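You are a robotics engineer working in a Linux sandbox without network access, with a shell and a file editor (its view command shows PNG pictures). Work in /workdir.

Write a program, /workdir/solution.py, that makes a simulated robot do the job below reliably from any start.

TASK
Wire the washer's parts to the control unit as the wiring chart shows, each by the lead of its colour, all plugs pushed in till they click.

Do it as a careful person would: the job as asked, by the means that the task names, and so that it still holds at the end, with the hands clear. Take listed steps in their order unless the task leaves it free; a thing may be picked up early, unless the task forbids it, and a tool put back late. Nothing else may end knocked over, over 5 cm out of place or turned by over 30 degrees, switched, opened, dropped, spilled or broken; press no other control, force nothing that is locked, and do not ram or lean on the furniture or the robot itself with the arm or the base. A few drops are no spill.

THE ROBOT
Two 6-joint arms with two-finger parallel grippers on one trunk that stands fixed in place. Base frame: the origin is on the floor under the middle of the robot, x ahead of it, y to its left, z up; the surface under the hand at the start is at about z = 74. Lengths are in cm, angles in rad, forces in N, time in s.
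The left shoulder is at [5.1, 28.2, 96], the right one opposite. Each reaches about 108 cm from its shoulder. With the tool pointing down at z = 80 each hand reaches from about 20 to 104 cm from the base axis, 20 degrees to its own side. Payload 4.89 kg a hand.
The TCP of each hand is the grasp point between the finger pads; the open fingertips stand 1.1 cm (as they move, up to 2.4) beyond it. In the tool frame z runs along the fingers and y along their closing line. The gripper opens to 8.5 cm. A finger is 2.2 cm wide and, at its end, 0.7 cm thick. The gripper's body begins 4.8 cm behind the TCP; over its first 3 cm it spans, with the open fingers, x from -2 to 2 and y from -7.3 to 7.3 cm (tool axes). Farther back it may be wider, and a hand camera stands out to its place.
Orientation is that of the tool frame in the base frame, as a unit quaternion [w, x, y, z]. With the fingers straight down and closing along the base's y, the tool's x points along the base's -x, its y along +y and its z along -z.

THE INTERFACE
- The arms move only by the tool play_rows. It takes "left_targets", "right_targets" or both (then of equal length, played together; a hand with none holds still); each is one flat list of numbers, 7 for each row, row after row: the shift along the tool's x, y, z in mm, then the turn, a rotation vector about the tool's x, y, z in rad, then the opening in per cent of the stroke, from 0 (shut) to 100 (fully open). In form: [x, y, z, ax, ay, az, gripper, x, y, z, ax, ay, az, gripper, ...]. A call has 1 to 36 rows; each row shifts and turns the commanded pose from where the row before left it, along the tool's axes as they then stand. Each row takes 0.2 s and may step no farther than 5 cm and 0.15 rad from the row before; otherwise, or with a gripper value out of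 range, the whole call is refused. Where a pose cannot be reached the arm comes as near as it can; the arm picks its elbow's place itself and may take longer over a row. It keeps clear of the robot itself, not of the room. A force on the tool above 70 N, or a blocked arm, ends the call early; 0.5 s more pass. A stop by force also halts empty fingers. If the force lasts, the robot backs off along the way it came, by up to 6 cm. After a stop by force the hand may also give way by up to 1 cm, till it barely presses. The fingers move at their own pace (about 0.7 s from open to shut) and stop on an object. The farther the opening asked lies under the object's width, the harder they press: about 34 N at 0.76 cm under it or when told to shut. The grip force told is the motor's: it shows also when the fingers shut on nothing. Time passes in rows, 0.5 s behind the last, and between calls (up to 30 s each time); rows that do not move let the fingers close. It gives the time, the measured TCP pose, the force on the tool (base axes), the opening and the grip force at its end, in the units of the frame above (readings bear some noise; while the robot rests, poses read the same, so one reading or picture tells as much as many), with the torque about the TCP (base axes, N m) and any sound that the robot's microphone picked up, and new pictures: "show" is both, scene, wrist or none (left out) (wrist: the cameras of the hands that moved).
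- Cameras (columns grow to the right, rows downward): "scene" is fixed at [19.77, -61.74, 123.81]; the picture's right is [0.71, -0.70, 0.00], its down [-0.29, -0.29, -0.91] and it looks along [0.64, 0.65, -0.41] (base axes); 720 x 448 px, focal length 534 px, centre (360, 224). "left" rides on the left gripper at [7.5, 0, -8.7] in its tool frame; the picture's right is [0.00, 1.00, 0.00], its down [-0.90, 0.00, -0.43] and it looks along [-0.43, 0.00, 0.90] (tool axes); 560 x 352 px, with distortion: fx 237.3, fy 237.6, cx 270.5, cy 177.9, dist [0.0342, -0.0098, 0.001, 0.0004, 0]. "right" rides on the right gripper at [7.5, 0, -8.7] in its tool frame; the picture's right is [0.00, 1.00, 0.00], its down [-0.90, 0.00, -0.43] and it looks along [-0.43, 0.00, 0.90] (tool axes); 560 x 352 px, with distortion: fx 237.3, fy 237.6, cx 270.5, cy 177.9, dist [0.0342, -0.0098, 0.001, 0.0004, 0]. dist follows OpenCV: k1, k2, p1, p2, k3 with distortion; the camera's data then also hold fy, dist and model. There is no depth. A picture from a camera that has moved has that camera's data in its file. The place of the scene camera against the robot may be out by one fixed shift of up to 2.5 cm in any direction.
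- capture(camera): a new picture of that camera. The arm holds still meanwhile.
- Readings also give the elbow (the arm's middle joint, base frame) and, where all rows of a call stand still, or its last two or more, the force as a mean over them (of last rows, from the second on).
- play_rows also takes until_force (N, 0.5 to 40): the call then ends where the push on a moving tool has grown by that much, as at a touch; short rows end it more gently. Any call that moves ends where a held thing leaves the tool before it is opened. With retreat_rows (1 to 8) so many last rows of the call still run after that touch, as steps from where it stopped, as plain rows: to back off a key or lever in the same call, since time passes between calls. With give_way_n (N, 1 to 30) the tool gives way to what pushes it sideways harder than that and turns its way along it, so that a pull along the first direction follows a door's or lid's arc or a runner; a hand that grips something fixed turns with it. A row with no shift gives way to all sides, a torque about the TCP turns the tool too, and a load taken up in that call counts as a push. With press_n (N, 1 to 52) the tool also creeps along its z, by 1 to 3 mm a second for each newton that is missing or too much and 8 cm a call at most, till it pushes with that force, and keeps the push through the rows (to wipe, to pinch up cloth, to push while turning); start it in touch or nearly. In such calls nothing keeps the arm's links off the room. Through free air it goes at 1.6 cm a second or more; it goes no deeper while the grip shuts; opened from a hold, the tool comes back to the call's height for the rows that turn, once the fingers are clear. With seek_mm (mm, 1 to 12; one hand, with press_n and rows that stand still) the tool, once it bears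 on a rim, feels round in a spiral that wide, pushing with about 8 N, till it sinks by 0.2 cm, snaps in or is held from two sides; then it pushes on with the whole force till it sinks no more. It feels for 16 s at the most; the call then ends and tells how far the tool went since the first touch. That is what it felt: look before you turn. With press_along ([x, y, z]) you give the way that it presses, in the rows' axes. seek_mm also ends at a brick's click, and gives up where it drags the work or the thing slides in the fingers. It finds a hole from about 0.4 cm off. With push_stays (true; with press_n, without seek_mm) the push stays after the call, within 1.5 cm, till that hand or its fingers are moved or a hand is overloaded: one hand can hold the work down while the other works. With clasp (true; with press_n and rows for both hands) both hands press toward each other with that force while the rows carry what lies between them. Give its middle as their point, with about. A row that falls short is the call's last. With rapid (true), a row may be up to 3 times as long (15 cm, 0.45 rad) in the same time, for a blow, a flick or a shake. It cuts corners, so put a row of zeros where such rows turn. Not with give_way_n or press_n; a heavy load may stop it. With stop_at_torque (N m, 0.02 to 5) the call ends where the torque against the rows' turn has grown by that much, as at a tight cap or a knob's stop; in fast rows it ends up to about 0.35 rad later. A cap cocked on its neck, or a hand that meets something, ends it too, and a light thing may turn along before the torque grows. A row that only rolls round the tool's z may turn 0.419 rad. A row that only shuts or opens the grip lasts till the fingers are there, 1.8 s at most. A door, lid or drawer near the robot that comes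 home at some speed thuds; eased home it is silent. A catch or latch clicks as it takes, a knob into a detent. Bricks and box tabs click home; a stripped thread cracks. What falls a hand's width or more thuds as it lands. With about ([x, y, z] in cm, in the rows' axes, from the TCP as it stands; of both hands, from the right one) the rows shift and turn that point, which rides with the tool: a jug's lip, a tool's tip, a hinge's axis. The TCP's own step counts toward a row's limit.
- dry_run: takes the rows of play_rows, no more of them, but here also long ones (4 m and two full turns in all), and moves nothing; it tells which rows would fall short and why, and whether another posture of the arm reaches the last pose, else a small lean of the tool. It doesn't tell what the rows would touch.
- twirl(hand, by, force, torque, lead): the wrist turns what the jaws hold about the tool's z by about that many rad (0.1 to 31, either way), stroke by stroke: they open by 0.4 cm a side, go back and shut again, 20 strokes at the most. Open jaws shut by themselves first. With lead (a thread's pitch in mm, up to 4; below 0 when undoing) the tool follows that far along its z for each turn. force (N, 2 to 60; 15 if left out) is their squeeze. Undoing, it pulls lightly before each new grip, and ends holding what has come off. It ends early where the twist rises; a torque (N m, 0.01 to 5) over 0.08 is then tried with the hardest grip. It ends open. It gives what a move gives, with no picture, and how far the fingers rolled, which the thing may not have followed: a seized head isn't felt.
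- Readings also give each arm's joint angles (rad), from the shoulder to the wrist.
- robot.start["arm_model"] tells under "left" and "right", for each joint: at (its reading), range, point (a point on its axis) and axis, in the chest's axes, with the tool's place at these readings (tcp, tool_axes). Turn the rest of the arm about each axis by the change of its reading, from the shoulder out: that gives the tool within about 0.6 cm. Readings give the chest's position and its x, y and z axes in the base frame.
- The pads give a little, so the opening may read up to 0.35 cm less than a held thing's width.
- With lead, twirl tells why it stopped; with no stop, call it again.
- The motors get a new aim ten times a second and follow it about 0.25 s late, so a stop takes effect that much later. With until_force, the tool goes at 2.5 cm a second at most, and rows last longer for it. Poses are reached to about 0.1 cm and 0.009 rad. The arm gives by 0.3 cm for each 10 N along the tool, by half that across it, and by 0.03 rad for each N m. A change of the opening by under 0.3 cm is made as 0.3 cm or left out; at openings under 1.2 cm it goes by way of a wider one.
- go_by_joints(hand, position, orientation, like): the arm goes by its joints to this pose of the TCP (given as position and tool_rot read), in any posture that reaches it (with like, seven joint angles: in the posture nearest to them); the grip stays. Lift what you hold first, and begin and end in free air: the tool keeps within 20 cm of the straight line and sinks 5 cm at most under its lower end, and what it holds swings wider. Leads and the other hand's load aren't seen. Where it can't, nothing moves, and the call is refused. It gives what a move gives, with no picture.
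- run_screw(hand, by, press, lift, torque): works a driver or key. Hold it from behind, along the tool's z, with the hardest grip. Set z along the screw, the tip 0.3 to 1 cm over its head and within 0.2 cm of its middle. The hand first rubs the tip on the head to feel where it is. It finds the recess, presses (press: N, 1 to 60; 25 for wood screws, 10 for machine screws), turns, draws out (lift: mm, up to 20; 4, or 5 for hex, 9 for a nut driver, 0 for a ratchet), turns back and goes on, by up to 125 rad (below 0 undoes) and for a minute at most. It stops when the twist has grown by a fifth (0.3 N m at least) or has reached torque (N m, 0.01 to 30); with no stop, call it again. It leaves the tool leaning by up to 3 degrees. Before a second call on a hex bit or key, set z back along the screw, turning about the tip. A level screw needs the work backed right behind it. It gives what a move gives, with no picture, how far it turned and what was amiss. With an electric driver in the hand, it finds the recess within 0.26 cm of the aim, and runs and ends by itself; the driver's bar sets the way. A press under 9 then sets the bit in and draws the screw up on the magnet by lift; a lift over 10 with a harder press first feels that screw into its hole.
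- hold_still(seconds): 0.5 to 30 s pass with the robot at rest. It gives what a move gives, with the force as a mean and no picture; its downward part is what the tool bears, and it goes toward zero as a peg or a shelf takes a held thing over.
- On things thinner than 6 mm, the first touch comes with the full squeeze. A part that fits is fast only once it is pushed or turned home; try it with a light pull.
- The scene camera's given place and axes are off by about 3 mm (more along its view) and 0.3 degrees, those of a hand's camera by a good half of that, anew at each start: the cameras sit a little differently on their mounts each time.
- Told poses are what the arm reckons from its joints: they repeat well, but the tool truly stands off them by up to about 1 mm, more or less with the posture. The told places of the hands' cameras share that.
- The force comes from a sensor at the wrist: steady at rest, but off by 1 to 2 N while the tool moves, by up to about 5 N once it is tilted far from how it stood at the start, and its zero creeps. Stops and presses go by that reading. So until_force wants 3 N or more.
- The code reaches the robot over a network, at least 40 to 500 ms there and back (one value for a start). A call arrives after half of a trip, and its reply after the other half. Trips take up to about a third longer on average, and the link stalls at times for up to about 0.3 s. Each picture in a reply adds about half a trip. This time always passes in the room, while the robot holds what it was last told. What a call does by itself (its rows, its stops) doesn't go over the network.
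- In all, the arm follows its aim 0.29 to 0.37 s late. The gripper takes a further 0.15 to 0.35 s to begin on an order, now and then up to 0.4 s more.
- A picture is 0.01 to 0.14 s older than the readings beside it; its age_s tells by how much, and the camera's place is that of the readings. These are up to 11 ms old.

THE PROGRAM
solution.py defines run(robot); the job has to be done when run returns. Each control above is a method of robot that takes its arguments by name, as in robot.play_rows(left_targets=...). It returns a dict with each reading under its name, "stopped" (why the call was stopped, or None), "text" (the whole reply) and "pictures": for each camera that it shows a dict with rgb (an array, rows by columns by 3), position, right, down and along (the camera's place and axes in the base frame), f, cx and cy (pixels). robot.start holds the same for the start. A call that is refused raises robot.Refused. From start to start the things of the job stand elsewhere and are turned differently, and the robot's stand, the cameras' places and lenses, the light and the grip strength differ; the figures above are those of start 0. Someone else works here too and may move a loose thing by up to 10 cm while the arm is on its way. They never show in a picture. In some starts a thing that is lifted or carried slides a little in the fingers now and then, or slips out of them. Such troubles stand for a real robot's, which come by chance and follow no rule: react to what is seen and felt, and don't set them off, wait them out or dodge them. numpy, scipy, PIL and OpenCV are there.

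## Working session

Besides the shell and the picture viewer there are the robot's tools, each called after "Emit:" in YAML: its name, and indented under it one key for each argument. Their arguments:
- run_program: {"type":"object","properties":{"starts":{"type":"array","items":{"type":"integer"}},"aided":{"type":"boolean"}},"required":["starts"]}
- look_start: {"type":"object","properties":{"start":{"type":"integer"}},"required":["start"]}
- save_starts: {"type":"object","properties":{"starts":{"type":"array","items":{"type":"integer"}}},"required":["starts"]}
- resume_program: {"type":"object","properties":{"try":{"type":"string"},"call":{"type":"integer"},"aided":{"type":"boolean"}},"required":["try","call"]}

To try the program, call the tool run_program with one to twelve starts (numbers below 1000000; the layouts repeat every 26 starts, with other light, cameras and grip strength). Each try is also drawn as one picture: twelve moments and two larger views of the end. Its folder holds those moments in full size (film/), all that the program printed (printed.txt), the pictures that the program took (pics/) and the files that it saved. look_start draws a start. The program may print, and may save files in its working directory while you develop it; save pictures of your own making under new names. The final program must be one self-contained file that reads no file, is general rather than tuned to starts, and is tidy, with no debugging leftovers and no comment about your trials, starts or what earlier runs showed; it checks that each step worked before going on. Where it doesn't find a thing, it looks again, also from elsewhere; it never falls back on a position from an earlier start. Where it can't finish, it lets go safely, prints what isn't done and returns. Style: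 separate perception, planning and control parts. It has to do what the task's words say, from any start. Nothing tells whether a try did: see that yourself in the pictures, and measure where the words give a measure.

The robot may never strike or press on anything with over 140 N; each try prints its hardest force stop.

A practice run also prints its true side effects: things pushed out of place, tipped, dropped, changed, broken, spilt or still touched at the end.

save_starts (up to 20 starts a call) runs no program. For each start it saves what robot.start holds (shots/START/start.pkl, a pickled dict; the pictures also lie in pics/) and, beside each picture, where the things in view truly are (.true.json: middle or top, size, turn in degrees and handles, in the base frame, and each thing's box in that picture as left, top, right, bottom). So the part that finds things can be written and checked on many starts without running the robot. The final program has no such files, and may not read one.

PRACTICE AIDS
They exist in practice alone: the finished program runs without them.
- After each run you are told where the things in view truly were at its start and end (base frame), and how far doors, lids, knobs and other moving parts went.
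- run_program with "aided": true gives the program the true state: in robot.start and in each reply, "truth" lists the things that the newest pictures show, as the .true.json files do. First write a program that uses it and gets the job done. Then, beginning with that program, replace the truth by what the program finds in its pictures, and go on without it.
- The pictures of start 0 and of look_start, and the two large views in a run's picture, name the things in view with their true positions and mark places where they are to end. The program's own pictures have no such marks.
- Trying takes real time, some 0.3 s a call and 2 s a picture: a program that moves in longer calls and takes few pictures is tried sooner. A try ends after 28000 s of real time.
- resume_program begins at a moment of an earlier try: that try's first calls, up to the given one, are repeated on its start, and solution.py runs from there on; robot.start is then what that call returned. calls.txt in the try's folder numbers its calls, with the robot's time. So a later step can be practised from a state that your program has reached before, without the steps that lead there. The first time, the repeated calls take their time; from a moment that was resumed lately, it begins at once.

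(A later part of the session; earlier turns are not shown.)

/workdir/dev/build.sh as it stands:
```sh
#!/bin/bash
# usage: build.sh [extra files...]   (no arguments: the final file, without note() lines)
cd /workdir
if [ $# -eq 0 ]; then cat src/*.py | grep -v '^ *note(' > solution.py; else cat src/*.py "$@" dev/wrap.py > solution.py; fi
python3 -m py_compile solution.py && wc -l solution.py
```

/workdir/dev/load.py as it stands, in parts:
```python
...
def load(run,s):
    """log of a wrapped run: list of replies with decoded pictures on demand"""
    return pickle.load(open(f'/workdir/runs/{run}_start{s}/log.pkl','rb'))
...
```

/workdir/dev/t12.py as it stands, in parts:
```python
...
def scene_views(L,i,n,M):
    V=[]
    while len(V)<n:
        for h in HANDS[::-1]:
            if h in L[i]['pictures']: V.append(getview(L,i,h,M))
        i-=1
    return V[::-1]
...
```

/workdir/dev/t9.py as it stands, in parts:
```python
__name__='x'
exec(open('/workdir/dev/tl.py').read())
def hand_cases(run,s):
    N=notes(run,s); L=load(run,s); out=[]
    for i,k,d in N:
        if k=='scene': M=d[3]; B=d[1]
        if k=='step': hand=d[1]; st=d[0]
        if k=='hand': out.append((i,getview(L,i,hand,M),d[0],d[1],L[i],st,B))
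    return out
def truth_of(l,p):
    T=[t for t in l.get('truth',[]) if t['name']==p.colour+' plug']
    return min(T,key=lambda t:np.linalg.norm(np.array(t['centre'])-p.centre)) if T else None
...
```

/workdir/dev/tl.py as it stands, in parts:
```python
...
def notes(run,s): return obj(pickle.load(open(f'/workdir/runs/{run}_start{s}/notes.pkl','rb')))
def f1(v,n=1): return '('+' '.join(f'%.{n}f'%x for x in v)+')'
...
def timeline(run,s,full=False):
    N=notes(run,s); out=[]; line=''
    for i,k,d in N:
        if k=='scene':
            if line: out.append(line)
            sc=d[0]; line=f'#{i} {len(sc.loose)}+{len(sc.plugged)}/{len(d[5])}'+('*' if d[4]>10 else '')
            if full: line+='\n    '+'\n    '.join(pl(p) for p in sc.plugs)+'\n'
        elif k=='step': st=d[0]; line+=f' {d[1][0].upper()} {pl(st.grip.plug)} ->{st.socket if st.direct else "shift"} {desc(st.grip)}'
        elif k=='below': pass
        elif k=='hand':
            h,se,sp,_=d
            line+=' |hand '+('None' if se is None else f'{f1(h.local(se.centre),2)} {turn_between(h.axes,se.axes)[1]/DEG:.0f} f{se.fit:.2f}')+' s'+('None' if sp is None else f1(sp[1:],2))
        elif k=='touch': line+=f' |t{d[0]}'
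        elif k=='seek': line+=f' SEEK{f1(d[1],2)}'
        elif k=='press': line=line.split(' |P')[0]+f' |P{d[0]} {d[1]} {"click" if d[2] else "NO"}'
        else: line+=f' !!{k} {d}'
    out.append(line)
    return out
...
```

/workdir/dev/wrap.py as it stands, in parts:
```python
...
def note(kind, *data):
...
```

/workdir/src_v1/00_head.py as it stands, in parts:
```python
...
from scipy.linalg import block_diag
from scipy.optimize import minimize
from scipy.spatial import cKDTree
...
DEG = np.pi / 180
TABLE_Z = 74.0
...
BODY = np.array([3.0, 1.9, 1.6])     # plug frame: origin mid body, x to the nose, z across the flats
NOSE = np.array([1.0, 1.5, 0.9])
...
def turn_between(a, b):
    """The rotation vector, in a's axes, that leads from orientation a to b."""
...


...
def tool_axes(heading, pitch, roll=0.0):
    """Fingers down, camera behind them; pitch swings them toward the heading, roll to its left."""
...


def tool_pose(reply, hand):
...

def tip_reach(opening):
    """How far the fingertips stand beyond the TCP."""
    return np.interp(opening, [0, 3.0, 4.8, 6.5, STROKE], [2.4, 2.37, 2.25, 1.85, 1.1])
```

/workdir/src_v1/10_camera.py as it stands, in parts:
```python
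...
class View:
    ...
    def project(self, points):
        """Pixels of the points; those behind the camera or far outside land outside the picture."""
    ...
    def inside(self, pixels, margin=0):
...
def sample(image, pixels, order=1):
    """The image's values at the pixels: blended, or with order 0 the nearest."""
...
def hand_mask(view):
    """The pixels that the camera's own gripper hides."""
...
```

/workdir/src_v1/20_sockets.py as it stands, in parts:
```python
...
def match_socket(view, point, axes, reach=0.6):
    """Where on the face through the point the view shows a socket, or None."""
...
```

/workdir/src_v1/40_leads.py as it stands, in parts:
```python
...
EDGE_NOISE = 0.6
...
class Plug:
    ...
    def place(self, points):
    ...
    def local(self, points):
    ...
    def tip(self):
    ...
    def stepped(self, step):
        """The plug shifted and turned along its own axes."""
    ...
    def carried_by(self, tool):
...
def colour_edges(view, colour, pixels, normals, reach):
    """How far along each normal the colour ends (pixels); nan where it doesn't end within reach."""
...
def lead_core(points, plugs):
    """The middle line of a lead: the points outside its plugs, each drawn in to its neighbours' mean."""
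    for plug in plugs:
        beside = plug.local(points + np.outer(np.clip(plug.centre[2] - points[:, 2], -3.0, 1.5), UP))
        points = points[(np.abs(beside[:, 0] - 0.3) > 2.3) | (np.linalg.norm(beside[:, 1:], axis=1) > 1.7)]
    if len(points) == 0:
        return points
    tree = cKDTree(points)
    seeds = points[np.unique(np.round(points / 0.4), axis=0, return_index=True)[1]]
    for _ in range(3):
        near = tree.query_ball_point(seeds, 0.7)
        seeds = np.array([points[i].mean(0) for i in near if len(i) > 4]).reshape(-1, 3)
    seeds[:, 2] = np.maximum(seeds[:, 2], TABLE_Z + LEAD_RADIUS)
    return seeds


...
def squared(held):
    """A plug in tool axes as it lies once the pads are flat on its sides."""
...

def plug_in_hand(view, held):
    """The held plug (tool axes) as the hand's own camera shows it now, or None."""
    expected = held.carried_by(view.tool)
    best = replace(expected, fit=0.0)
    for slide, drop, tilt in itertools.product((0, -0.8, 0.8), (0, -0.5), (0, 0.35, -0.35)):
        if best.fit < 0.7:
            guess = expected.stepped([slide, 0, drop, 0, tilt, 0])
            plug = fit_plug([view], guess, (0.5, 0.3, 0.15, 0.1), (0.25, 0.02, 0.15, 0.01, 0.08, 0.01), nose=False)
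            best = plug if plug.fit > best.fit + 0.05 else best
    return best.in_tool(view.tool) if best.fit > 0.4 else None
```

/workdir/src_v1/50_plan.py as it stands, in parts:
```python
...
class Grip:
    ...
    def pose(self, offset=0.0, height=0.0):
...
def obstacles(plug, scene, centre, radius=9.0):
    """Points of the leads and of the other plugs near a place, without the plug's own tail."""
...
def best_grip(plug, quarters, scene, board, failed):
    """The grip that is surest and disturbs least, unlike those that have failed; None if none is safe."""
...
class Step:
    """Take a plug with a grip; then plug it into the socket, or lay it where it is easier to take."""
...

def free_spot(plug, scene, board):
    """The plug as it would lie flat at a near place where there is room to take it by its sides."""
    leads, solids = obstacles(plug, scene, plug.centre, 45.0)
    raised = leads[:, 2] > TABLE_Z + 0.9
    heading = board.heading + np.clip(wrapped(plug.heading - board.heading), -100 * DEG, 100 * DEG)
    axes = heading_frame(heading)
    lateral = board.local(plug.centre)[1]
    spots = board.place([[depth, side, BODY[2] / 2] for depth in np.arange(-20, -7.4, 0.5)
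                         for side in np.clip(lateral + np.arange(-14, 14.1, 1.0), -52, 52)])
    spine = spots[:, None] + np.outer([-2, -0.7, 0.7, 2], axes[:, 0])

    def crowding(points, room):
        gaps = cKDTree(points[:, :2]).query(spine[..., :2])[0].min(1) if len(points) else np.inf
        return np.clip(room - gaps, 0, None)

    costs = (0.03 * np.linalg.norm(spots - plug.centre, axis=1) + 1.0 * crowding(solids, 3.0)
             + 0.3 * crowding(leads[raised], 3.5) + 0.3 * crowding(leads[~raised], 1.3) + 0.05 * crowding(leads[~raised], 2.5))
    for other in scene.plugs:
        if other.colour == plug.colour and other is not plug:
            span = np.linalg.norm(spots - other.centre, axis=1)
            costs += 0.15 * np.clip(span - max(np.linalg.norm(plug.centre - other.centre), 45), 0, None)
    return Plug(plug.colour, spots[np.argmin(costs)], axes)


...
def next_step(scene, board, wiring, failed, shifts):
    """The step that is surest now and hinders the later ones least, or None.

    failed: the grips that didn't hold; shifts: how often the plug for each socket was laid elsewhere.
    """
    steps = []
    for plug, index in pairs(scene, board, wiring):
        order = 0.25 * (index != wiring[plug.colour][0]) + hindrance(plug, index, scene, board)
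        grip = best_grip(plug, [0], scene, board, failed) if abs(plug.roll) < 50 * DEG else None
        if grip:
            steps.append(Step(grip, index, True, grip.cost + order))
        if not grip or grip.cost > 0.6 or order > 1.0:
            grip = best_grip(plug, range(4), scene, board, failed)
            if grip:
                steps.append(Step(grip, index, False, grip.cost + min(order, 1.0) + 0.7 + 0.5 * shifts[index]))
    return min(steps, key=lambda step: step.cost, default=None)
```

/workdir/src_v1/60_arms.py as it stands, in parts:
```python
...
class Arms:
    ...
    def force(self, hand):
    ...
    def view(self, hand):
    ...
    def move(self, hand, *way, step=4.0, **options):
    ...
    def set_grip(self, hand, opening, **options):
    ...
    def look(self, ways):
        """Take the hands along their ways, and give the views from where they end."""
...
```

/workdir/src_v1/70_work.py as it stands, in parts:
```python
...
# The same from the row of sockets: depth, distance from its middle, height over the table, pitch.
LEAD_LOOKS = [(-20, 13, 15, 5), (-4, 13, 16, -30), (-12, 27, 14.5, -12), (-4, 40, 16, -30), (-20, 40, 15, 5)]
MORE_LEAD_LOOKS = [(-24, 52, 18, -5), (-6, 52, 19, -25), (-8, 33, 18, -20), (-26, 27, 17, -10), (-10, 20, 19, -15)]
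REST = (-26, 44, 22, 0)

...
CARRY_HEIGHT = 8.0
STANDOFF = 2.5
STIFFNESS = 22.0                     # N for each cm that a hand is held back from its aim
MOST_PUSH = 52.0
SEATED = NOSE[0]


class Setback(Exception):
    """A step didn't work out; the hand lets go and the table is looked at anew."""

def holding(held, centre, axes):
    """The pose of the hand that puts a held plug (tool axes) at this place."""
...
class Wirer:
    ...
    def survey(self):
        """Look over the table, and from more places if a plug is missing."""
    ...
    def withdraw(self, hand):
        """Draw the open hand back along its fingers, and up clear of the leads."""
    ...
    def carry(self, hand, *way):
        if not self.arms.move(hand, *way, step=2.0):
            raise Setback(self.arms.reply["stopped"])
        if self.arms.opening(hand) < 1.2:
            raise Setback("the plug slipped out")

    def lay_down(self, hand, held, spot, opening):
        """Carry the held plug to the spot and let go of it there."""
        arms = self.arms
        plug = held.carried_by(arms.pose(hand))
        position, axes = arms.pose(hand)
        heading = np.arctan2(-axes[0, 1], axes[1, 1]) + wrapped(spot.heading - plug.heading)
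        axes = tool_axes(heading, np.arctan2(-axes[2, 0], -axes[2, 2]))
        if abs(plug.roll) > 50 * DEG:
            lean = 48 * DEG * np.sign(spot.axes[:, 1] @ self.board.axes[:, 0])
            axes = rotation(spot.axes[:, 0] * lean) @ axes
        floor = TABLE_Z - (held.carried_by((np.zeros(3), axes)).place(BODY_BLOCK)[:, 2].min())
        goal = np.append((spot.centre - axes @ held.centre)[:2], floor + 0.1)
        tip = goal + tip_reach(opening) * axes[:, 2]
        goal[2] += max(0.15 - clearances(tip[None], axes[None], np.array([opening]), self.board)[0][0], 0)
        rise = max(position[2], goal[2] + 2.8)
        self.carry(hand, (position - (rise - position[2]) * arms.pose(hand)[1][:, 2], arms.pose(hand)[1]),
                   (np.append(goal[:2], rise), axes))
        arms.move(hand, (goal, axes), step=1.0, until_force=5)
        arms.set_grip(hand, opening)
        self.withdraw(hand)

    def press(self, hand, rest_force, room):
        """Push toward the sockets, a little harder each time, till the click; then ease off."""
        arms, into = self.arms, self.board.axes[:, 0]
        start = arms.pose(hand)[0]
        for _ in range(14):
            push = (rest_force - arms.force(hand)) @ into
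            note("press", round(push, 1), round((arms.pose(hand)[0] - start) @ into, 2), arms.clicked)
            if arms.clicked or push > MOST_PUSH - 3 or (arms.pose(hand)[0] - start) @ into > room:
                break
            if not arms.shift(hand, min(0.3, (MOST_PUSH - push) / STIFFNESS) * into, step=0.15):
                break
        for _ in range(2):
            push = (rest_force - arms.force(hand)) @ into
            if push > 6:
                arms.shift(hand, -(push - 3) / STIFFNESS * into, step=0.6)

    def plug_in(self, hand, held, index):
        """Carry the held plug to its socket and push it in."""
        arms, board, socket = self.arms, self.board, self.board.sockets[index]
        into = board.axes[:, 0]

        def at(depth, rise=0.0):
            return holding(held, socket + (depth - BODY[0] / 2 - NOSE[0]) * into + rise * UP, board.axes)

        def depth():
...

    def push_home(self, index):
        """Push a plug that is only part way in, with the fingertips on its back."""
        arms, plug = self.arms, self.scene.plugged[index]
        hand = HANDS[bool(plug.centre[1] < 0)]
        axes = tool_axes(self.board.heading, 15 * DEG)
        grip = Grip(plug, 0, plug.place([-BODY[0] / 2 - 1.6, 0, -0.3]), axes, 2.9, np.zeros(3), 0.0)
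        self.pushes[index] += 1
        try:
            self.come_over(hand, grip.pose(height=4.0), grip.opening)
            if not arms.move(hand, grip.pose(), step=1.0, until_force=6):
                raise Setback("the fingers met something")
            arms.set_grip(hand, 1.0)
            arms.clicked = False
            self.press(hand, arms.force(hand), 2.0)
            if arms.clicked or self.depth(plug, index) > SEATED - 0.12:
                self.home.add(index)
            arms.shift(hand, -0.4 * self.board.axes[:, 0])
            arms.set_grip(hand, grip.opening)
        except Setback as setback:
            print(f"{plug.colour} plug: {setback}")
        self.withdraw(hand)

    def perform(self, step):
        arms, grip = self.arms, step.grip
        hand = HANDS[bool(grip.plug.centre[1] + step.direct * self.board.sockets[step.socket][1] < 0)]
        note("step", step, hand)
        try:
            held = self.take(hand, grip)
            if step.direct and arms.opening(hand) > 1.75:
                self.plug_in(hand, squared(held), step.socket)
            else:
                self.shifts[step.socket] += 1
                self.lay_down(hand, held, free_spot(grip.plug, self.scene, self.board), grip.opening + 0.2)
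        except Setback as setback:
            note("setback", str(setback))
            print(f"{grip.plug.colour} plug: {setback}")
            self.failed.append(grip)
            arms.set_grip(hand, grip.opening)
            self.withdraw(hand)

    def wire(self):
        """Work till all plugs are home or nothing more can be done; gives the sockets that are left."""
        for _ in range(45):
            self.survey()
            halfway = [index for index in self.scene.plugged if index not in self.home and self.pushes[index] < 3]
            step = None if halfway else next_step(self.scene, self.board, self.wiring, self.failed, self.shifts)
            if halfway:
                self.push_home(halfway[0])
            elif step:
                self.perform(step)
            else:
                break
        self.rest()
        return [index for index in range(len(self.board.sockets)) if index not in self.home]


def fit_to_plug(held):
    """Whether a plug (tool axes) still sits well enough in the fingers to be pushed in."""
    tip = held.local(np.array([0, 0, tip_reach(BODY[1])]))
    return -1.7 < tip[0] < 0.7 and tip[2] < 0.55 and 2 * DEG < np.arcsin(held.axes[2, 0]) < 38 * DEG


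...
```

View /workdir/view/a.png

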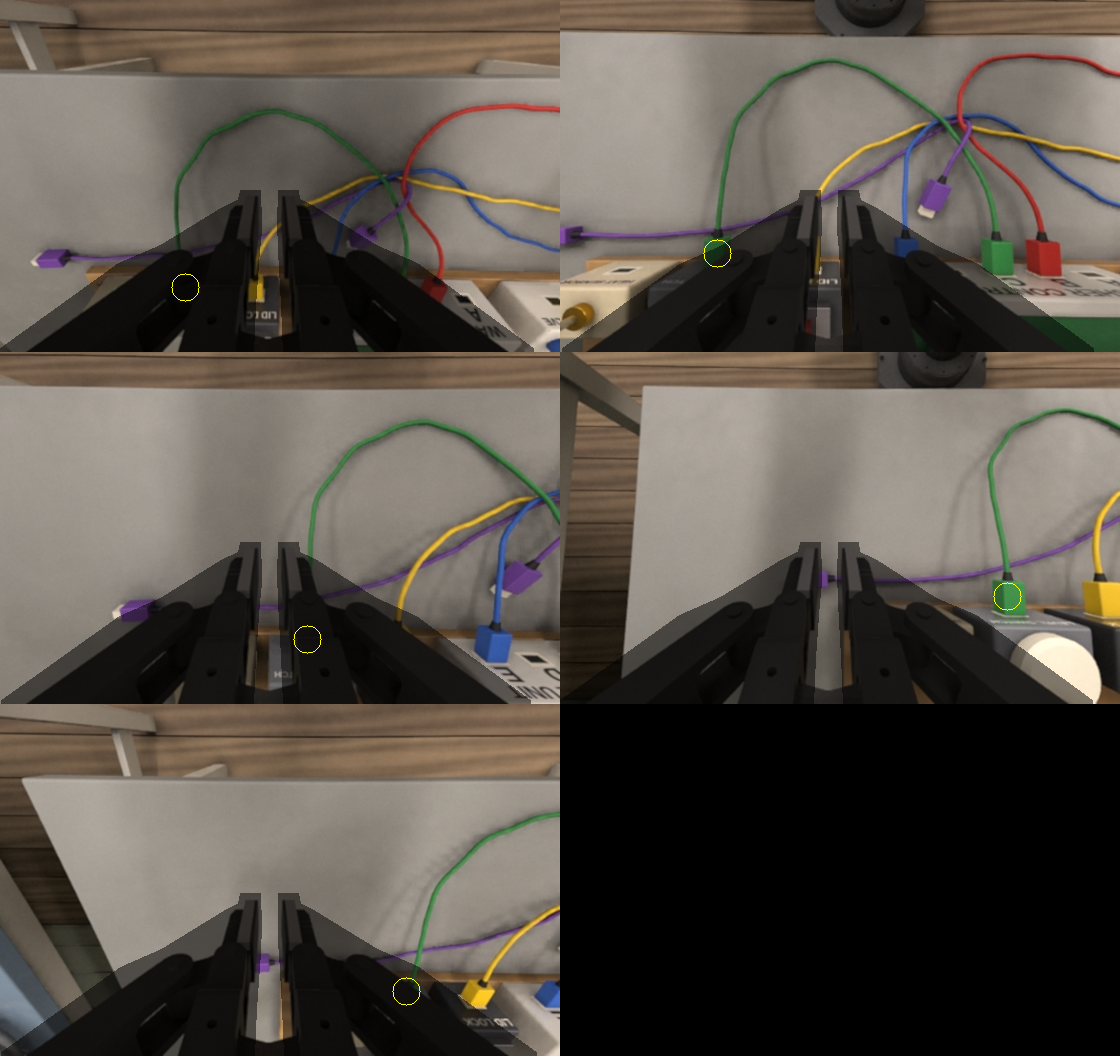

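```bash
cd /workdir && cat > dev/t14.py <<'EOF'
import sys; sys.argv=['x','none']
exec(open('/workdir/dev/t12.py').read())
N=notes('008',18); L=load('008',18)
i,k,d=[n for n in N if n[1]=='scene'][0]
sc,B,W,M=d[:4]; v0=scene_views(L,i,10,M)[1]
mask=cv2.dilate(hand_mask(v0).astype(np.uint8),np.ones((15,15)))>0
camp=(v0.position-v0.tool[0])@v0.tool[1]; cama=v0.axes@v0.tool[1]
P=np.array([[dp,la,0.8] for dp in (-24,-21,-18,-15,-12,-9,-6,-3.5,-1.2) for la in np.arange(0,54,2.)]+[[dp,la,4.5] for dp in (-1.5,-6,-12) for la in np.arange(0,37,2.)])
Wt=np.where(P[:,2]>2,np.where(P[:,0]>-2,2,.5),np.where(P[:,1]>46,.4,1))
def evalst(S):
    I=np.zeros((len(P),3,3)); n=np.zeros(len(P))
    for dp,la,h,pi in S:
        for side in (1,-1):
            ax=tool_axes(0,pi*DEG); v0.position=np.array([dp,side*la,h])+ax@camp; v0.axes=cama@ax.T
            px=v0.project(P); vis=v0.inside(px,14)&~sample(mask,px,order=0)
            r=P-v0.position; dist=np.linalg.norm(r,axis=1); r/=dist[:,None]
            if side==-1: vis&=P[:,1]<8
            vis&=dist<42
            I+=(vis/dist**2)[:,None,None]*(np.eye(3)-r[:,:,None]*r[:,None,:]); n+=vis
    sig=1/np.sqrt(np.linalg.eigvalsh(I)[:,0]+1e-4)
    return sig,n
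def score(S):
    sig,n=evalst(S)
    return ((sig/30)**2+1.5*np.clip(4-n,0,None)**2)@Wt/Wt.sum()
def show(S):
    sig,n=evalst(S); print(np.round(S).astype(int).tolist(),'%.2f'%score(S))
    for dp,z in sorted({(a,c) for a,b,c in P}):
        m=(P[:,0]==dp)&(P[:,2]==z); print('%5.1f %.1f'%(dp,z),''.join(str(int(x)) for x in np.minimum(n[m],9)),' ',''.join(str(int(x)) for x in np.minimum(sig[m]/10,9)))
show(LEAD_LOOKS)
rng=np.random.default_rng(0)
for n in (6,):
    S=np.array([[-4,la,15,[-25,0][k%2]] for k,la in enumerate(np.linspace(13,48,n))],float); S[1::2,0]=-10; best=score(S)
    for it in range(9000):
        T=S.copy(); k=rng.integers(n); T[k]+=rng.normal(size=4)*[3,4,1.5,7]*rng.choice([.3,1,2])
        T=np.clip(T,[-26,13,15,-30],[-3,52,22,25]); s=score(T)
        if s<best+0.02*rng.random()*(1-it/7000): S,best=T,s
    show(S[np.argsort(S[:,1])])
EOF
time python3 dev/t14.py
```

```text
[[-20, 13, 15, 5], [-4, 13, 16, -30], [-12, 27, 14, -12], [-4, 40, 16, -30], [-20, 40, 15, 5]] 8.36
-24.0 0.8 444533344555555555544333332   222243333222222222233344445
-21.0 0.8 445533444555555555554333333   222233333222222222223333444
-18.0 0.8 445533445555555555555433333   222233332222222222222333444
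-15.0 0.8 445533455555555555555533333   222233322222222222222233444
-12.0 0.8 555522444455555554444423333   222255333322222223333353444
-12.0 4.5 4434222244454444444   2222444422222222222
 -9.0 0.8 554422344443444334444422223   222255433333222333333355664
 -6.0 0.8 454411133333323333234212222   222299965333343333653796666
 -6.0 4.5 2234212213322222332   3322598792233333226
 -3.5 0.8 442211012221222212222111122   223399996669444496674999967
 -1.5 4.5 2122000101111211111   3933999999999399999
 -1.2 0.8 332200011111121111212100111   333399999999949999694999999
[[-3, 13, 16, -28], [-10, 13, 15, 25], [-3, 23, 15, -28], [-3, 32, 17, -26], [-3, 36, 17, -26], [-20, 40, 18, 25]] 1.31
-24.0 0.8 444334444445555555555444443   333476655553222222222333334
-21.0 0.8 444444444555555555555544444   333365555333222222222233333
-18.0 0.8 445544445555555555555544444   332265553333222222222233333
-15.0 0.8 667555566666666665555544444   111233322222222222222333333
-12.0 0.8 667655666666666666555544444   111233222222222222223333334
-12.0 4.5 5554445666666666655   1112222211111111122
 -9.0 0.8 667655666666666666655544444   111233222222222222233333344
 -6.0 0.8 667655556666666666665544444   221233332222222222223334444
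 -6.0 4.5 5555446666666666665   1111322222222222223
 -3.5 0.8 667644444455544454545544444   221243333322222333333344444
 -1.5 4.5 5544334444444433334   2222333332222233343
 -1.2 0.8 666544433344443344434434444   222244333333333333363554444
real	0m13.886s
user	0m13.957s
sys	0m0.132s
```

```bash
cd /workdir && python3 - <<'EOF'
s=open('dev/t14.py').read().split("show(LEAD_LOOKS)")[0]
exec(s)
A=[(-11,13,15,25),(-3,13,16,-28),(-3,23,15,-28),(-3,32,16,-26),(-3,42,16,-26),(-20,40,17,25),(-22,22,15,10)]
show(A)
A=[(-11,13,15,25),(-3,13,16,-28),(-3,23,15,-28),(-3,32,16,-26),(-3,42,16,-26),(-19,40,17,25),(-16,22,15,0)]
show(A)
show(A+[(-24, 52, 18, -5), (-4, 52, 19, -25), (-12, 30, 17, 25), (-26, 27, 17, -10), (-3, 18, 19, -15)])
EOF
```

```text
[[-11, 13, 15, 25], [-3, 13, 16, -28], [-3, 23, 15, -28], [-3, 32, 16, -26], [-3, 42, 16, -26], [-20, 40, 17, 25], [-22, 22, 15, 10]] 1.61
-24.0 0.8 665433333334555556664444321   222233333332222222222223359
-21.0 0.8 666644445566666666666555544   222233332222222222222222233
-18.0 0.8 666744446666666666666655554   222133332222222222222222233
-15.0 0.8 888955567777777776666655555   111132222211111112222222233
-12.0 0.8 888855666666666777666655554   111132222222222122222222333
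-12.0 4.5 8777455555666666766   1111222221111111111
 -9.0 0.8 888855556666666667766655553   111132222222222222222223334
 -6.0 0.8 888743456666666666677655543   111233322222222222222233334
 -6.0 4.5 7766345555676666665   1111322222211111222
 -3.5 0.8 876633335456554555445533443   112244333322222222343454344
 -1.5 4.5 5544222123454443333   2222488963222222255
 -1.2 0.8 665533323345444444334433333   222244443332222223563564445
[[-11, 13, 15, 25], [-3, 13, 16, -28], [-3, 23, 15, -28], [-3, 32, 16, -26], [-3, 42, 16, -26], [-19, 40, 17, 25], [-16, 22, 15, 0]] 1.67
-24.0 0.8 555433333333444445553332210   222344444444444443334447799
-21.0 0.8 665644445566666666666555444   222244433322222222222222333
-18.0 0.8 666644445666666666666655544   222244333222222222222222333
-15.0 0.8 888855557777777776666655544   111133222222222222222222333
-12.0 0.8 888855667777777777666655553   111133222222222222222223334
-12.0 4.5 8766455565676677766   1111222211111111111
 -9.0 0.8 888856666666666777766655554   111132222222222222222233333
 -6.0 0.8 888854456666666667777655554   111133322222222222222233334
 -6.0 4.5 7777355555676666665   1111322222211111222
 -3.5 0.8 888833335456554555566644553   111144333322222222233334334
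 -1.5 4.5 7655222223454444333   1122488663222222255
 -1.2 0.8 876533323445444444334544433   122244443333222223563454445
[[-11, 13, 15, 25], [-3, 13, 16, -28], [-3, 23, 15, -28], [-3, 32, 16, -26], [-3, 42, 16, -26], [-19, 40, 17, 25], [-16, 22, 15, 0], [-24, 52, 18, -5], [-4, 52, 19, -25], [-12, 30, 17, 25], [-26, 27, 17, -10], [-3, 18, 19, -15]] 0.73
-24.0 0.8 776544444444667778886665543   222233333333222222222222233
-21.0 0.8 887755556666788888999888777   112233332222222211111222222
-18.0 0.8 999966666777899999999998767   111233333222211111111122222
-15.0 0.8 999976779999999999999989876   111123222111111111111222222
-12.0 0.8 999977889999999999999988886   111122222211111111122222222
-12.0 4.5 9988567787899999999   1111222111111111111
 -9.0 0.8 999978888888999999999988877   111122222222111111122222222
 -6.0 0.8 999976678889999999999988767   111133222222221121122222332
 -6.0 4.5 9999577777898999998   1111222221111111111
 -3.5 0.8 999955557678897888899976765   111133332222222222222223333
 -1.5 4.5 9988444335566777666   1111344552222111222
 -1.2 0.8 999855534656777777667766645   111233343232222222222343443
```

```bash
cd /workdir && python3 - <<'EOF'
s=open('dev/t14.py').read().split("show(LEAD_LOOKS)")[0]
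exec(s)
rng=np.random.default_rng(1)
S=np.array([(-10,13,15,25),(-3,13,16,-28),(-3,23,15,-28),(-3,32,16,-26),(-3,42,16,-26),(-19,40,17,25),(-16,22,15,0)],float); best=score(S)
for it in range(12000):
    T=S.copy(); k=rng.integers(7); T[k]+=rng.normal(size=4)*[3,4,1.5,7]*rng.choice([.3,1,2])
    T=np.round(np.clip(T,[-26,13,15,-28],[-3,52,22,25])); s=score(T)
    if s<best+0.02*rng.random()*(1-it/9000): S,best=T,s
show(S[np.argsort(S[:,1])])
EOF
```

```text
[[-10, 13, 15, 24], [-3, 14, 15, -28], [-21, 18, 21, 24], [-3, 26, 15, -28], [-3, 34, 15, -28], [-20, 34, 15, 25], [-14, 48, 15, 25]] 0.83
-24.0 0.8 655544444555555555555433333   222233333222222222222333444
-21.0 0.8 665544455555555555555543333   222233322222222222222233344
-18.0 0.8 665544555555555566666655444   222233222222222211122222233
-15.0 0.8 665656666655556666666655444   222232222222222111222222233
-12.0 0.8 887766666666677777666654444   111122222222211111222222233
-12.0 4.5 6676456666666677666   1111222111111111111
 -9.0 0.8 888866666666777777766644444   111122222222111112222222233
 -6.0 0.8 887766666667777667666544444   112232222222222222222223333
 -6.0 4.5 6678556666667766666   1111222221111111222
 -3.5 0.8 876645555556665446545544444   112233333222222332222233333
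 -1.5 4.5 6665444444434444445   2212333323222222222
 -1.2 0.8 665544554455444443344434444   222243333333433333333333333
```

```bash
cd /workdir && python3 - <<'EOF'
import re
p='src/40_leads.py'; s=open(p).read()
i=s.index('def plug_in_hand(view, held):')
s=s[:i]+'''HELD_EDGES = np.array([[-1.47, 0, -0.77], [1.44, 0, 0.74]])       # where a held plug's outline begins and ends


def held_edges(view, held):
    """The picture rows of the lower rear and the upper front edge of the held plug (tool axes), or None."""
    plug = held.carried_by(view.tool)
    middles = view.project(plug.place(HELD_EDGES))[:, 1]
    shifts = []
    for edge, sides, way in zip(HELD_EDGES, (0.7, 0.4), np.sign(middles - middles[::-1])):
        pixels = view.project(plug.place(edge + np.outer([-sides, -0.6, 0.6, sides], [0, 1, 0])))
        shifts.append(way * colour_edges(view, held.colour, pixels, np.tile([0, way], (4, 1)), 18))
    if (~np.isnan(shifts)).sum(1).min() < 2:
        return None
    front = np.nanmedian(shifts[1])
    return middles + [np.nanmedian(np.append(shifts[0], front)), front]


def plug_in_hand(view, held, rows, longer=0.0, doubt=0.2):
    """The held plug (tool axes) as it lies by its edges' rows, with its nose reaching so much farther."""
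    def moved(step):
        return held.stepped([step[0], 0, step[1], 0, step[2], 0])

    def misfit(step, slack):
        shown = view.project(moved(step).carried_by(view.tool).place(HELD_EDGES))[:, 1]
        return np.r_[(shown - rows) / EDGE_NOISE, (step - [longer, 0, 0]) / [doubt, 0.4, slack]]

    if rows is None:
        return moved([longer, 0, 0])
    step = least_squares(misfit, np.zeros(3), args=(0.3,)).x
    return moved(step if abs(step[2]) > 7 * DEG else least_squares(misfit, np.zeros(3), args=(0.02,)).x)
'''
open(p,'w').write(s)
p='src/00_head.py'; s=open(p).read()
s=s.replace('import minimize','import least_squares, minimize').replace('\n\n\n\ndef tip_reach','\n\n\ndef tip_reach')
open(p,'w').write(s)
EOF
cat > dev/t11.py <<'EOF'
exec(open('/workdir/dev/t9.py').read())
R=[]
for s in (0,12,18):
    for i,v,h,se,l,st,B in hand_cases('008',s):
        e=h.carried_by(v.tool); t=truth_of(l,e)
        c=e.local(np.array(t['centre']))-[.5,0,0]
        r=held_edges(v,h); a=plug_in_hand(v,h,r); b=plug_in_hand(v,h,r,c[0],0.05)
        f=lambda q:np.r_[h.local(q.place([.5,0,0]))[[0,2]]-[.5,0],turn_between(h.axes,q.axes)[1]/DEG]
        R.append(np.r_[c[0],c[2],t['tilt']-90,f(a),f(b),r-v.project(e.place(HELD_EDGES))[:,1]])
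R=np.array(R); print(R[(np.abs(R[:,1])>.14)|(np.abs(R[:,2])>3)|(np.abs(R[:,8])>3)])
print('err z none',R[:,1].mean(),R[:,1].std(),'a',(R[:,4]-R[:,1]).mean(),(R[:,4]-R[:,1]).std(),'b',(R[:,7]-R[:,1]).mean(),(R[:,7]-R[:,1]).std(), 'tilt',(R[:,8]-R[:,2]).mean(),(R[:,8]-R[:,2]).std())
EOF
python3 dev/t11.py; python3 - <<'EOF'
exec(open('/workdir/dev/load.py').read())
L=load('008',0)
for l in L[40:66]:
    c=l['call']; print(c[0],c[1],{k:v for k,v in c[2].items() if 'targets' not in k}, l['time'], l['left_wrist_force'], l['left_position'], l['stopped'], l.get('heard'))
print([l['text'] for l in L if l['call'][2].get('seek_mm')][0][:900])
EOF
```

```text
[[  0.18   0.3    2.     0.13   0.41   0.14   0.18   0.37   0.     7.09   7.29]
 [ -0.11   0.16  -1.     0.06   0.06   0.11  -0.09   0.18   0.55   1.63   1.4 ]
 [  0.21   0.01   5.     0.02   0.18  -0.04   0.19   0.    -0.45   2.17   2.77]
 [  0.15  -0.02   4.     0.04   0.05   0.03   0.14  -0.05  -0.24   1.17   1.17]
 [  0.17   0.16   1.     0.06   0.13   0.07   0.16   0.05  -0.23   2.6    2.6 ]
 [  0.03  -0.51  15.    -0.13  -0.35  -8.22   0.01  -0.45 -11.33  -8.09  -5.87]
 [  0.12   0.1    5.    -0.07   0.2   -0.29   0.1    0.07  -0.8    1.38   2.62]
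 [ -0.03  -0.01   5.    -0.09   0.05  -0.24  -0.04   0.01  -0.39  -0.8    0.06]
 [  0.03   0.03   4.    -0.08   0.01  -0.21   0.02  -0.07  -0.45  -1.08  -0.45]
 [ -0.03   0.15   0.     0.01   0.02   0.01  -0.03   0.05   0.09   0.3    0.3 ]]
err z none 0.036382566166371276 0.11529734244316255 a 0.0019336872069781713 0.07242306438360353 b 0.00655498139271826 0.06095280854113299 tilt -1.5480987583320096 4.441999135811057
40 play_rows {'show': 'wrist'} 103.6 [0.0, -0.7, 0.9] [68.17, 21.65, 82.07] None None
41 play_rows {'show': 'none'} 105.1 [0.1, -0.4, 1.0] [68.29, 22.33, 79.17] None None
42 play_rows {'show': 'none', 'until_force': 6} 107.0 [0.0, -0.6, 0.2] [68.21, 23.0, 76.8] None None
43 play_rows {'show': 'none'} 108.8 [0.2, 0.0, 2.3] [68.25, 22.99, 76.78] None None
44 play_rows {'show': 'none'} 113.7 [-0.7, 0.6, 0.7] [80.05, -5.15, 84.01] None None
45 play_rows {'show': 'none'} 115.2 [0.2, 0.2, 0.8] [80.12, -5.2, 80.44] None None
46 play_rows {'show': 'wrist'} 116.8 [0.4, 0.1, 0.8] [80.12, -5.2, 80.45] None None
47 play_rows {'show': 'none'} 118.1 [-0.4, 0.8, 0.7] [81.74, -4.98, 80.56] None None
48 play_rows {'show': 'none'} 119.2 [-0.5, 0.1, 0.5] [81.97, -5.05, 80.49] None None
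49 play_rows {'show': 'none', 'until_force': 12} 121.2 [-0.2, 1.5, 0.3] [82.76, -5.05, 80.54] stopped in row 5 (left hand): the force on the tool changed by as much as was asked; the commanded pose now lies on the row's line, as far along as the tool got None
50 play_rows {'show': 'none'} 122.3 [0.3, 0.3, 0.1] [82.55, -5.07, 80.55] None None
51 play_rows {'show': 'none', 'press_n': 20, 'seek_mm': 4, 'press_along': [-0.9744723645647176, 0.004512350022944604, 0.22446213354799519]} 129.8 [-1.6, 0.6, 0.6] [83.33, -5.06, 80.81] stopped in row 3 (left hand): it sank and bears again, or is held from two sides; the commanded pose is now the measured one None
52 play_rows {'show': 'none'} 131.4 [-9.9, 1.9, 1.0] [83.34, -5.07, 80.82] None None
53 play_rows {'show': 'none'} 132.9 [-19.3, 4.3, 3.1] [83.35, -5.08, 80.82] None None
54 play_rows {'show': 'none'} 134.4 [-28.1, 6.5, 2.8] [83.37, -5.08, 80.81] None None
55 play_rows {'show': 'none'} 135.9 [-36.2, 7.8, 4.9] [83.43, -5.09, 80.82] None None
56 play_rows {'show': 'none'} 137.5 [-36.4, 7.3, 4.0] [83.73, -5.07, 80.72] None None
57 play_rows {'show': 'none'} 139.0 [-35.2, 7.5, 2.0] [84.05, -5.05, 80.64] None snap
58 play_rows {'show': 'none'} 140.6 [8.9, -2.9, -5.0] [84.0, -5.03, 80.55] None None
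59 play_rows {'show': 'none'} 142.3 [0.0, 0.2, 0.7] [84.0, -5.03, 80.55] None None
60 play_rows {'show': 'none'} 143.9 [0.0, 0.0, 0.6] [83.1, -5.11, 85.79] None None
61 play_rows {'show': 'none'} 145.2 [-0.1, 0.5, 0.6] [80.05, -5.04, 89.99] None None
62 play_rows {'show': 'wrist'} 148.2 [0.3, 0.3, 0.2] [65.98, 5.1, 89.09] None None
63 play_rows {'show': 'wrist'} 150.6 [-0.5, 0.4, -0.4] [78.41, 5.32, 89.83] None None
64 play_rows {'show': 'wrist'} 153.2 [0.0, -0.7, -0.1] [74.02, 19.13, 88.54] None None
65 play_rows {'show': 'wrist'} 155.7 [-0.5, -1.1, -0.5] [82.03, 32.13, 90.0] None None
time: 129.8
left_position: [83.33, -5.06, 80.81]
left_tool_rot: [0.064, 0.0, 0.998, 0.004]
left_wrist_force: [-1.6, 0.6, 0.6]
left_mean force: [-10.34, 0.63, 2.52]
left_torque: [-0.18, -0.14, 0.01]
left_opening: 1.92
left_gripper_force: 33.6
left_joint angles: [0.414, 1.161, 0.0, 0.649, 1.922, 1.63, 0.41]
left_elbow: [41.41, 25.71, 112.89]
right_position: [60.1, -51.82, 96.03]
right_tool_rot: [0.0, 0.0, 1.0, -0.004]
right_wrist_force: [0.2, 0.3, -0.1]
right_mean force: [0.39, 0.12, -0.03]
right_torque: [-0.03, 0.03, -0.03]
right_opening: 1.35
right_gripper_force: 0.0
right_joint angles: [-0.424, 0.195, 0.0, 1.838, 2.037, 1.578, -0.424]
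right_elbow: [13.8, -44.69, 137.69]
left joints allow a turn about the tool's z of: [3.316, -2.618]
the left tool went since the first touch: [0.61, 0.01, 0.26]
chest position: [-0.01, -0.0, 95.99]
chest axes: [[1.0, 0.0, 0.0001], [0.0, 1.0, 0.0], [-0.0001
```

```bash
cd /workdir && python3 - <<'EOF'
__name__='x'
exec(open('/workdir/dev/tl.py').read())
for s,rng,h in ((0,range(47,59),'left'),(0,range(76,84),'right'),(18,range(301,316),'left'),(18,range(47,56),'right')):
    L=load('008',s); ax0=tool_pose(L[rng[0]],h)[1]; print(s)
    for i in rng:
        l=L[i]; c=l['call']; p,ax=tool_pose(l,h)
        print(i,[k for k in c[2] if 'targets' not in k and k!='show'], l[h+'_wrist_force'], l[h+'_torque'], p, f1(ax0@turn_between(ax0,ax)/DEG), l.get('heard'))
EOF
```

```text
0
47 [] [-0.4, 0.8, 0.7] [-0.14, -0.02, 0.0] [81.74 -4.98 80.56] (0.0 0.0 0.0) None
48 [] [-0.5, 0.1, 0.5] [-0.05, 0.0, 0.04] [81.97 -5.05 80.49] (-0.3 -0.5 -0.6) None
49 ['until_force'] [-0.2, 1.5, 0.3] [-0.1, 0.01, 0.04] [82.76 -5.05 80.54] (-0.2 -0.1 -0.6) None
50 [] [0.3, 0.3, 0.1] [-0.05, 0.06, 0.0] [82.55 -5.07 80.55] (-0.3 -0.1 -0.7) None
51 ['press_n', 'seek_mm', 'press_along'] [-1.6, 0.6, 0.6] [-0.18, -0.14, 0.01] [83.33 -5.06 80.81] (0.1 5.5 -0.4) None
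52 [] [-9.9, 1.9, 1.0] [0.18, 0.03, 0.0] [83.34 -5.07 80.82] (0.4 5.9 -0.4) None
53 [] [-19.3, 4.3, 3.1] [0.24, 0.1, 0.1] [83.35 -5.08 80.82] (0.5 6.1 -0.4) None
54 [] [-28.1, 6.5, 2.8] [0.09, 0.31, 0.11] [83.37 -5.08 80.81] (0.5 6.7 -0.4) None
55 [] [-36.2, 7.8, 4.9] [0.12, 0.56, 0.14] [83.43 -5.09 80.82] (0.6 7.4 -0.4) None
56 [] [-36.4, 7.3, 4.0] [0.1, 0.45, 0.18] [83.73 -5.07 80.72] (0.6 7.2 -0.4) None
57 [] [-35.2, 7.5, 2.0] [0.09, 0.48, 0.16] [84.05 -5.05 80.64] (0.6 7.4 -0.4) snap
58 [] [8.9, -2.9, -5.0] [0.0, -0.01, -0.02] [84.   -5.03 80.55] (-0.1 5.4 -0.7) None
0
76 [] [-1.0, 0.5, 0.4] [-0.08, -0.13, -0.03] [ 81.5  -13.56  80.57] (0.0 0.0 0.0) None
77 [] [-0.9, 0.4, 0.4] [-0.06, -0.09, -0.03] [ 81.64 -13.55  80.67] (-0.1 -0.0 -0.0) None
78 ['until_force'] [-9.9, -0.5, 2.3] [-0.09, -0.02, -0.1] [ 82.87 -13.44  80.55] (-0.0 0.6 -0.6) None
79 [] [-16.3, 0.3, 3.0] [-0.04, 0.02, -0.1] [ 82.97 -13.43  80.56] (-0.1 0.9 -0.5) None
80 [] [-15.4, -1.1, 2.1] [-0.11, 0.05, -0.12] [ 83.3  -13.43  80.55] (-0.0 0.9 -0.6) None
81 [] [-22.2, -1.8, 3.5] [-0.03, 0.06, -0.12] [ 83.42 -13.42  80.55] (0.1 1.3 -0.5) snap
82 [] [2.4, 1.6, -1.2] [-0.1, -0.18, 0.0] [ 83.42 -13.43  80.5 ] (0.1 0.2 -0.5) None
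83 [] [-0.3, 0.5, 0.3] [-0.08, -0.03, -0.05] [ 83.22 -13.43  80.52] (0.1 0.2 -0.5) None
18
301 [] [0.3, -0.3, -0.4] [0.05, 0.04, 0.02] [81.77 19.61 81.21] (0.0 0.0 0.0) None
302 [] [0.7, 0.1, -0.4] [0.0, 0.1, 0.0] [81.81 19.53 81.22] (0.2 0.2 -0.1) None
303 ['until_force'] [-0.6, -0.1, -1.1] [0.03, 0.16, 0.03] [82.66 19.52 81.15] (0.3 0.5 0.6) None
304 [] [0.5, -0.2, -0.3] [0.05, 0.08, 0.03] [82.56 19.58 81.28] (0.7 0.1 -0.0) None
305 ['press_n', 'seek_mm', 'press_along'] [-1.8, -0.5, -0.9] [-0.05, 0.05, -0.01] [83.31 19.54 81.53] (-1.6 9.1 1.5) None
306 [] [-8.4, 0.2, 1.4] [0.01, 0.19, 0.06] [83.34 19.53 81.55] (-1.6 9.4 1.5) None
307 [] [-18.1, 1.8, 5.7] [-0.05, 0.4, 0.08] [83.38 19.52 81.6 ] (-1.6 9.9 1.5) None
308 [] [-26.3, 2.7, 7.6] [0.0, 0.71, 0.05] [83.43 19.52 81.63] (-1.5 10.6 1.5) None
309 [] [-29.9, 2.2, 7.3] [0.26, 0.6, -0.01] [83.63 19.53 81.6 ] (-1.0 10.5 1.5) None
310 [] [-36.4, 1.8, 7.9] [0.19, 0.76, -0.07] [83.71 19.52 81.59] (-1.1 11.1 1.3) None
311 [] [-37.2, 2.4, 6.3] [0.09, 0.81, -0.08] [83.99 19.52 81.55] (-1.2 11.2 1.3) None
312 [] [-37.2, 2.4, 6.9] [0.12, 0.77, -0.1] [84.26 19.55 81.48] (-1.2 11.2 1.3) None
313 [] [9.2, -1.9, -2.7] [0.14, -0.16, 0.04] [84.12 19.55 81.43] (-1.2 8.4 1.5) None
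314 [] [0.5, -0.1, 0.2] [0.04, 0.09, 0.04] [84.11 19.55 81.42] (-1.1 8.3 1.4) None
315 [] [0.5, 0.0, -0.3] [0.02, 0.07, -0.01] [83.29 19.74 86.47] (-1.6 8.5 1.5) None
18
47 [] [0.1, -0.4, -0.2] [0.05, -0.02, 0.03] [81.68  4.26 80.47] (0.0 0.0 0.0) None
48 [] [0.0, -0.4, 0.4] [0.02, 0.0, 0.02] [81.76  4.19 80.44] (-0.1 0.7 0.5) None
49 ['until_force'] [4.3, 0.9, -1.5] [-0.06, -0.04, 0.02] [82.81  4.17 80.29] (0.1 0.7 0.6) None
50 [] [-4.4, -0.5, -1.2] [-0.03, 0.03, 0.01] [82.81  4.2  80.29] (-0.1 0.7 -0.0) None
51 [] [-10.9, -2.6, 0.3] [0.03, 0.18, -0.02] [82.87  4.2  80.32] (-0.2 1.0 -0.0) None
52 [] [-16.7, -4.0, 1.8] [-0.06, 0.21, -0.1] [83.07  4.22 80.34] (-0.3 1.3 -0.2) None
53 [] [-26.3, -6.1, 3.0] [-0.04, 0.39, -0.12] [83.09  4.23 80.37] (-0.3 1.6 -0.1) None
54 [] [-22.0, -4.8, 2.0] [-0.1, 0.27, -0.07] [83.47  4.22 80.37] (-0.3 1.5 -0.1) snap
55 [] [3.8, 0.4, -1.7] [0.0, 0.04, 0.08] [83.42  4.2  80.32] (-0.1 0.6 0.1) None
```

```bash
cd /workdir && python3 - <<'EOF'
p='src/70_work.py'; s=open(p).read()
s=s.replace('''LEAD_LOOKS = [(-20, 13, 15, 5), (-4, 13, 16, -30), (-12, 27, 14.5, -12), (-4, 40, 16, -30), (-20, 40, 15, 5)]
MORE_LEAD_LOOKS = [(-24, 52, 18, -5), (-6, 52, 19, -25), (-8, 33, 18, -20), (-26, 27, 17, -10), (-10, 20, 19, -15)]
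''','''LEAD_LOOKS = [(-10, 13, 15, 24), (-21, 18, 21, 24), (-20, 34, 15, 25), (-14, 48, 15, 25), (-3, 34, 15, -28),
              (-3, 26, 15, -28), (-3, 14, 15, -28)]
MORE_LEAD_LOOKS = [(-4, 20, 19, -15), (-4, 48, 18, -25), (-24, 52, 18, -5), (-26, 30, 17, -10), (-24, 13, 16, -5)]
''')
s=s.replace('''STIFFNESS = 22.0 ''','''STIFFNESS = 31.0 ''')
s=s.replace('''SEATED = NOSE[0]
''','''SEATED = NOSE[0]
# Where the nose tries for the hole: to the left of its aim and above it, the likeliest first.
TRIES = sorted(itertools.product((0, 0.16, -0.16), (0, 0.16, -0.16, 0.32, -0.32, 0.48, -0.48)),
               key=lambda offset: np.hypot(1.5 * offset[0], offset[1]))
''')
a=s.index('    def plug_in(self'); b=s.index('    def push_home(self')
s=s[:a]+'''    def plug_in(self, hand, gripped, index):
        """Carry the held plug to its socket and push it in; False if it had to be taken away again."""
        arms, board, socket, held = self.arms, self.board, self.board.sockets[index], gripped
        into = board.axes[:, 0]

        def at(depth, left=0.0, up=0.0):
            return holding(held, socket + board.axes @ [depth - BODY[0] / 2 - NOSE[0], left, up], board.axes)

        def depth():
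            return (held.carried_by(arms.pose(hand)).tip - socket) @ into

        def find_hole():
            for offset in TRIES:
                arms.move(hand, at(-0.45, *offset))
                note("aim", offset, held.carried_by(arms.pose(hand)).tip - socket)
                arms.move(hand, at(0.8, *offset), step=0.2, until_force=9)
                note("try", offset, held.carried_by(arms.pose(hand)).tip - socket)
                if depth() > 0.28 or arms.clicked:
                    return True
            return False

        position, axes = arms.pose(hand)
        rise = TABLE_Z + CARRY_HEIGHT - socket[2]
        lifted = position - (at(0, up=rise)[0][2] - position[2]) * axes[:, 2]
        self.carry(hand, (lifted, axes), at(-STANDOFF - 3, up=rise), at(-STANDOFF, up=rise))
        arms.move(hand, at(-STANDOFF), step=1.5)
        view, = arms.look({hand: [at(-STANDOFF)]})
        spot, rows = match_socket(view, socket, board.axes, 0.45), held_edges(view, gripped)
        held = plug_in_hand(view, gripped, rows)
        note("hand", gripped, held, None if spot is None else spot - socket, rows)
        socket = socket if spot is None else spot
        if 1.7 < arms.opening(hand) < 2.08 and fit_to_plug(held):
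            # A touch on the rim beside the hole tells how far the nose truly reaches.
            arms.move(hand, at(-1.1, left=0.5), step=1.0)
            rest_force, arms.clicked = arms.force(hand), False
            touched = not arms.move(hand, at(0.9, left=0.5), step=0.15, until_force=5)
            held = plug_in_hand(view, gripped, rows, gripped.local(held.centre)[0] - depth(), 0.03)
            note("touch", gripped, held, touched)
            if touched and fit_to_plug(held) and find_hole():
                self.press(hand, rest_force, SEATED + 0.3 - depth())
                if arms.clicked:
                    self.home.add(index)
                return True
        arms.move(hand, at(-STANDOFF), step=1.0)
        self.carry(hand, at(-STANDOFF - 3, up=rise))
        return False

'''+s[b:]
s=s.replace('''        for _ in range(2):
            push = (rest_force''','''        for _ in range(3):
            push = (rest_force''').replace("-(push - 3) / STIFFNESS","-0.8 * push / STIFFNESS")
s=s.replace('''            if step.direct and arms.opening(hand) > 1.75:
                self.plug_in(hand, squared(held), step.socket)
            else:
                self.shifts[step.socket] += 1
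                self.lay_down(hand, held, free_spot(grip.plug, self.scene, self.board), grip.opening + 0.2)
        except Setback as setback:
            note("setback", str(setback))
            print(f"{grip.plug.colour} plug: {setback}")
            self.failed.append(grip)
            arms.set_grip(hand, grip.opening)
            self.withdraw(hand)
''','''            direct = step.direct and arms.opening(hand) > 1.75
            if direct and self.plug_in(hand, squared(held), step.socket):
                arms.set_grip(hand, 2.9)
            else:
                self.shifts[step.socket] += 1
                self.lay_down(hand, squared(held) if direct else held, grip)
        except Setback as setback:
            note("setback", str(setback))
            print(f"{grip.plug.colour} plug: {setback}")
            self.failed.append(grip)
            self.let_go(hand, grip.opening)
        self.withdraw(hand)
''')
s=s.replace('''    def lay_down(self, hand, held, spot, opening):
        """Carry the held plug to the spot and let go of it there."""
        arms = self.arms
        plug = held.carried_by(arms.pose(hand))
''','''    def let_go(self, hand, opening):
        """Open the fingers, with whatever they hold set down first."""
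        arms = self.arms
        position, axes = arms.pose(hand)
        if arms.grip[hand] == 0 and arms.opening(hand) > 1.2 and position[2] > TABLE_Z + 4:
            arms.move(hand, (np.append(position[:2], TABLE_Z + 3.4), axes), step=1.0, until_force=5)
        arms.set_grip(hand, opening)

    def lay_down(self, hand, held, grip):
        """Carry the held plug to a free spot and let go of it there."""
        arms, opening = self.arms, grip.opening + 0.2
        plug = held.carried_by(arms.pose(hand))
        spot = free_spot(plug, grip.plug, self.scene, self.board)
''').replace('''        arms.set_grip(hand, opening)
        self.withdraw(hand)

    def press''','''        arms.set_grip(hand, opening)

    def press''')
s=s.replace("if not self.arms.move(hand, *way, step=2.0):","if not self.arms.move(hand, *way, step=2.0, until_force=18):")
s=s.replace('''        for _ in range(45):
            self.survey()
''','''        most, idle = 0, 0
        while True:
            self.survey()
            most, idle = max(most, len(self.home)), 0 if len(self.home) > most else idle + 1
            if idle > PATIENCE:
                break
''').replace('SEATED = NOSE[0]\n','SEATED = NOSE[0]\nPATIENCE = 8                         # steps in a row that may bring no plug home\n')
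s=s.replace("return -1.7 < tip[0] < 0.7 and","return -1.7 < tip[0] < 0.45 and")
open(p,'w').write(s)
p='src/50_plan.py'; s=open(p).read()
s=s.replace('''def free_spot(plug, scene, board):
    """The plug as it would lie flat at a near place where there is room to take it by its sides."""
    leads, solids = obstacles(plug, scene, plug.centre, 45.0)''','''def free_spot(plug, taken, scene, board):
    """The plug (in the scene: taken) as it would lie flat at a near place with room to take it by its sides."""
    leads, solids = obstacles(taken, scene, plug.centre, 45.0)''').replace('''        if other.colour == plug.colour and other is not plug:''','''        if other.colour == plug.colour and other is not taken:''')
s=s.replace('''        if not grip or grip.cost > 0.6 or order > 1.0:
            grip = best_grip(plug, range(4), scene, board, failed)
            if grip:
                steps.append(Step(grip, index, False, grip.cost + min(order, 1.0) + 0.7 + 0.5 * shifts[index]))''','''        if not grip or grip.cost > 0.6:
            grip = best_grip(plug, range(4), scene, board, failed)
            if grip:
                steps.append(Step(grip, index, False, grip.cost + 0.8 + 0.5 * shifts[index]))''')
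open(p,'w').write(s)
p='dev/tl.py'; s=open(p).read()
a=s.index("        elif k=='hand':"); b=s.index("        elif k=='press'")
s=s[:a]+'''        elif k=='hand':
            h,se,sp,rows=d
            line+=' |hand '+('NOROWS ' if rows is None else '')+f'{f1(h.local(se.centre)[::2],2)} {turn_between(h.axes,se.axes)[1]/DEG:.0f}'+' s'+('None' if sp is None else f1(sp[1:],2))
        elif k=='touch': h,se,t=d; line+=f' |t{f1(h.local(se.centre)[::2],2)} {turn_between(h.axes,se.axes)[1]/DEG:.0f}'+('' if t else ' NOTOUCH')+' |'
        elif k=='aim': pass
        elif k=='try': line+=f' {d[1][0]:.2f}'
'''+s[b:]
s=s.replace("d[4]>10","d[4]>14")
open(p,'w').write(s)
EOF
dev/build.sh /dev/null
```

```text
1458 solution.py
```

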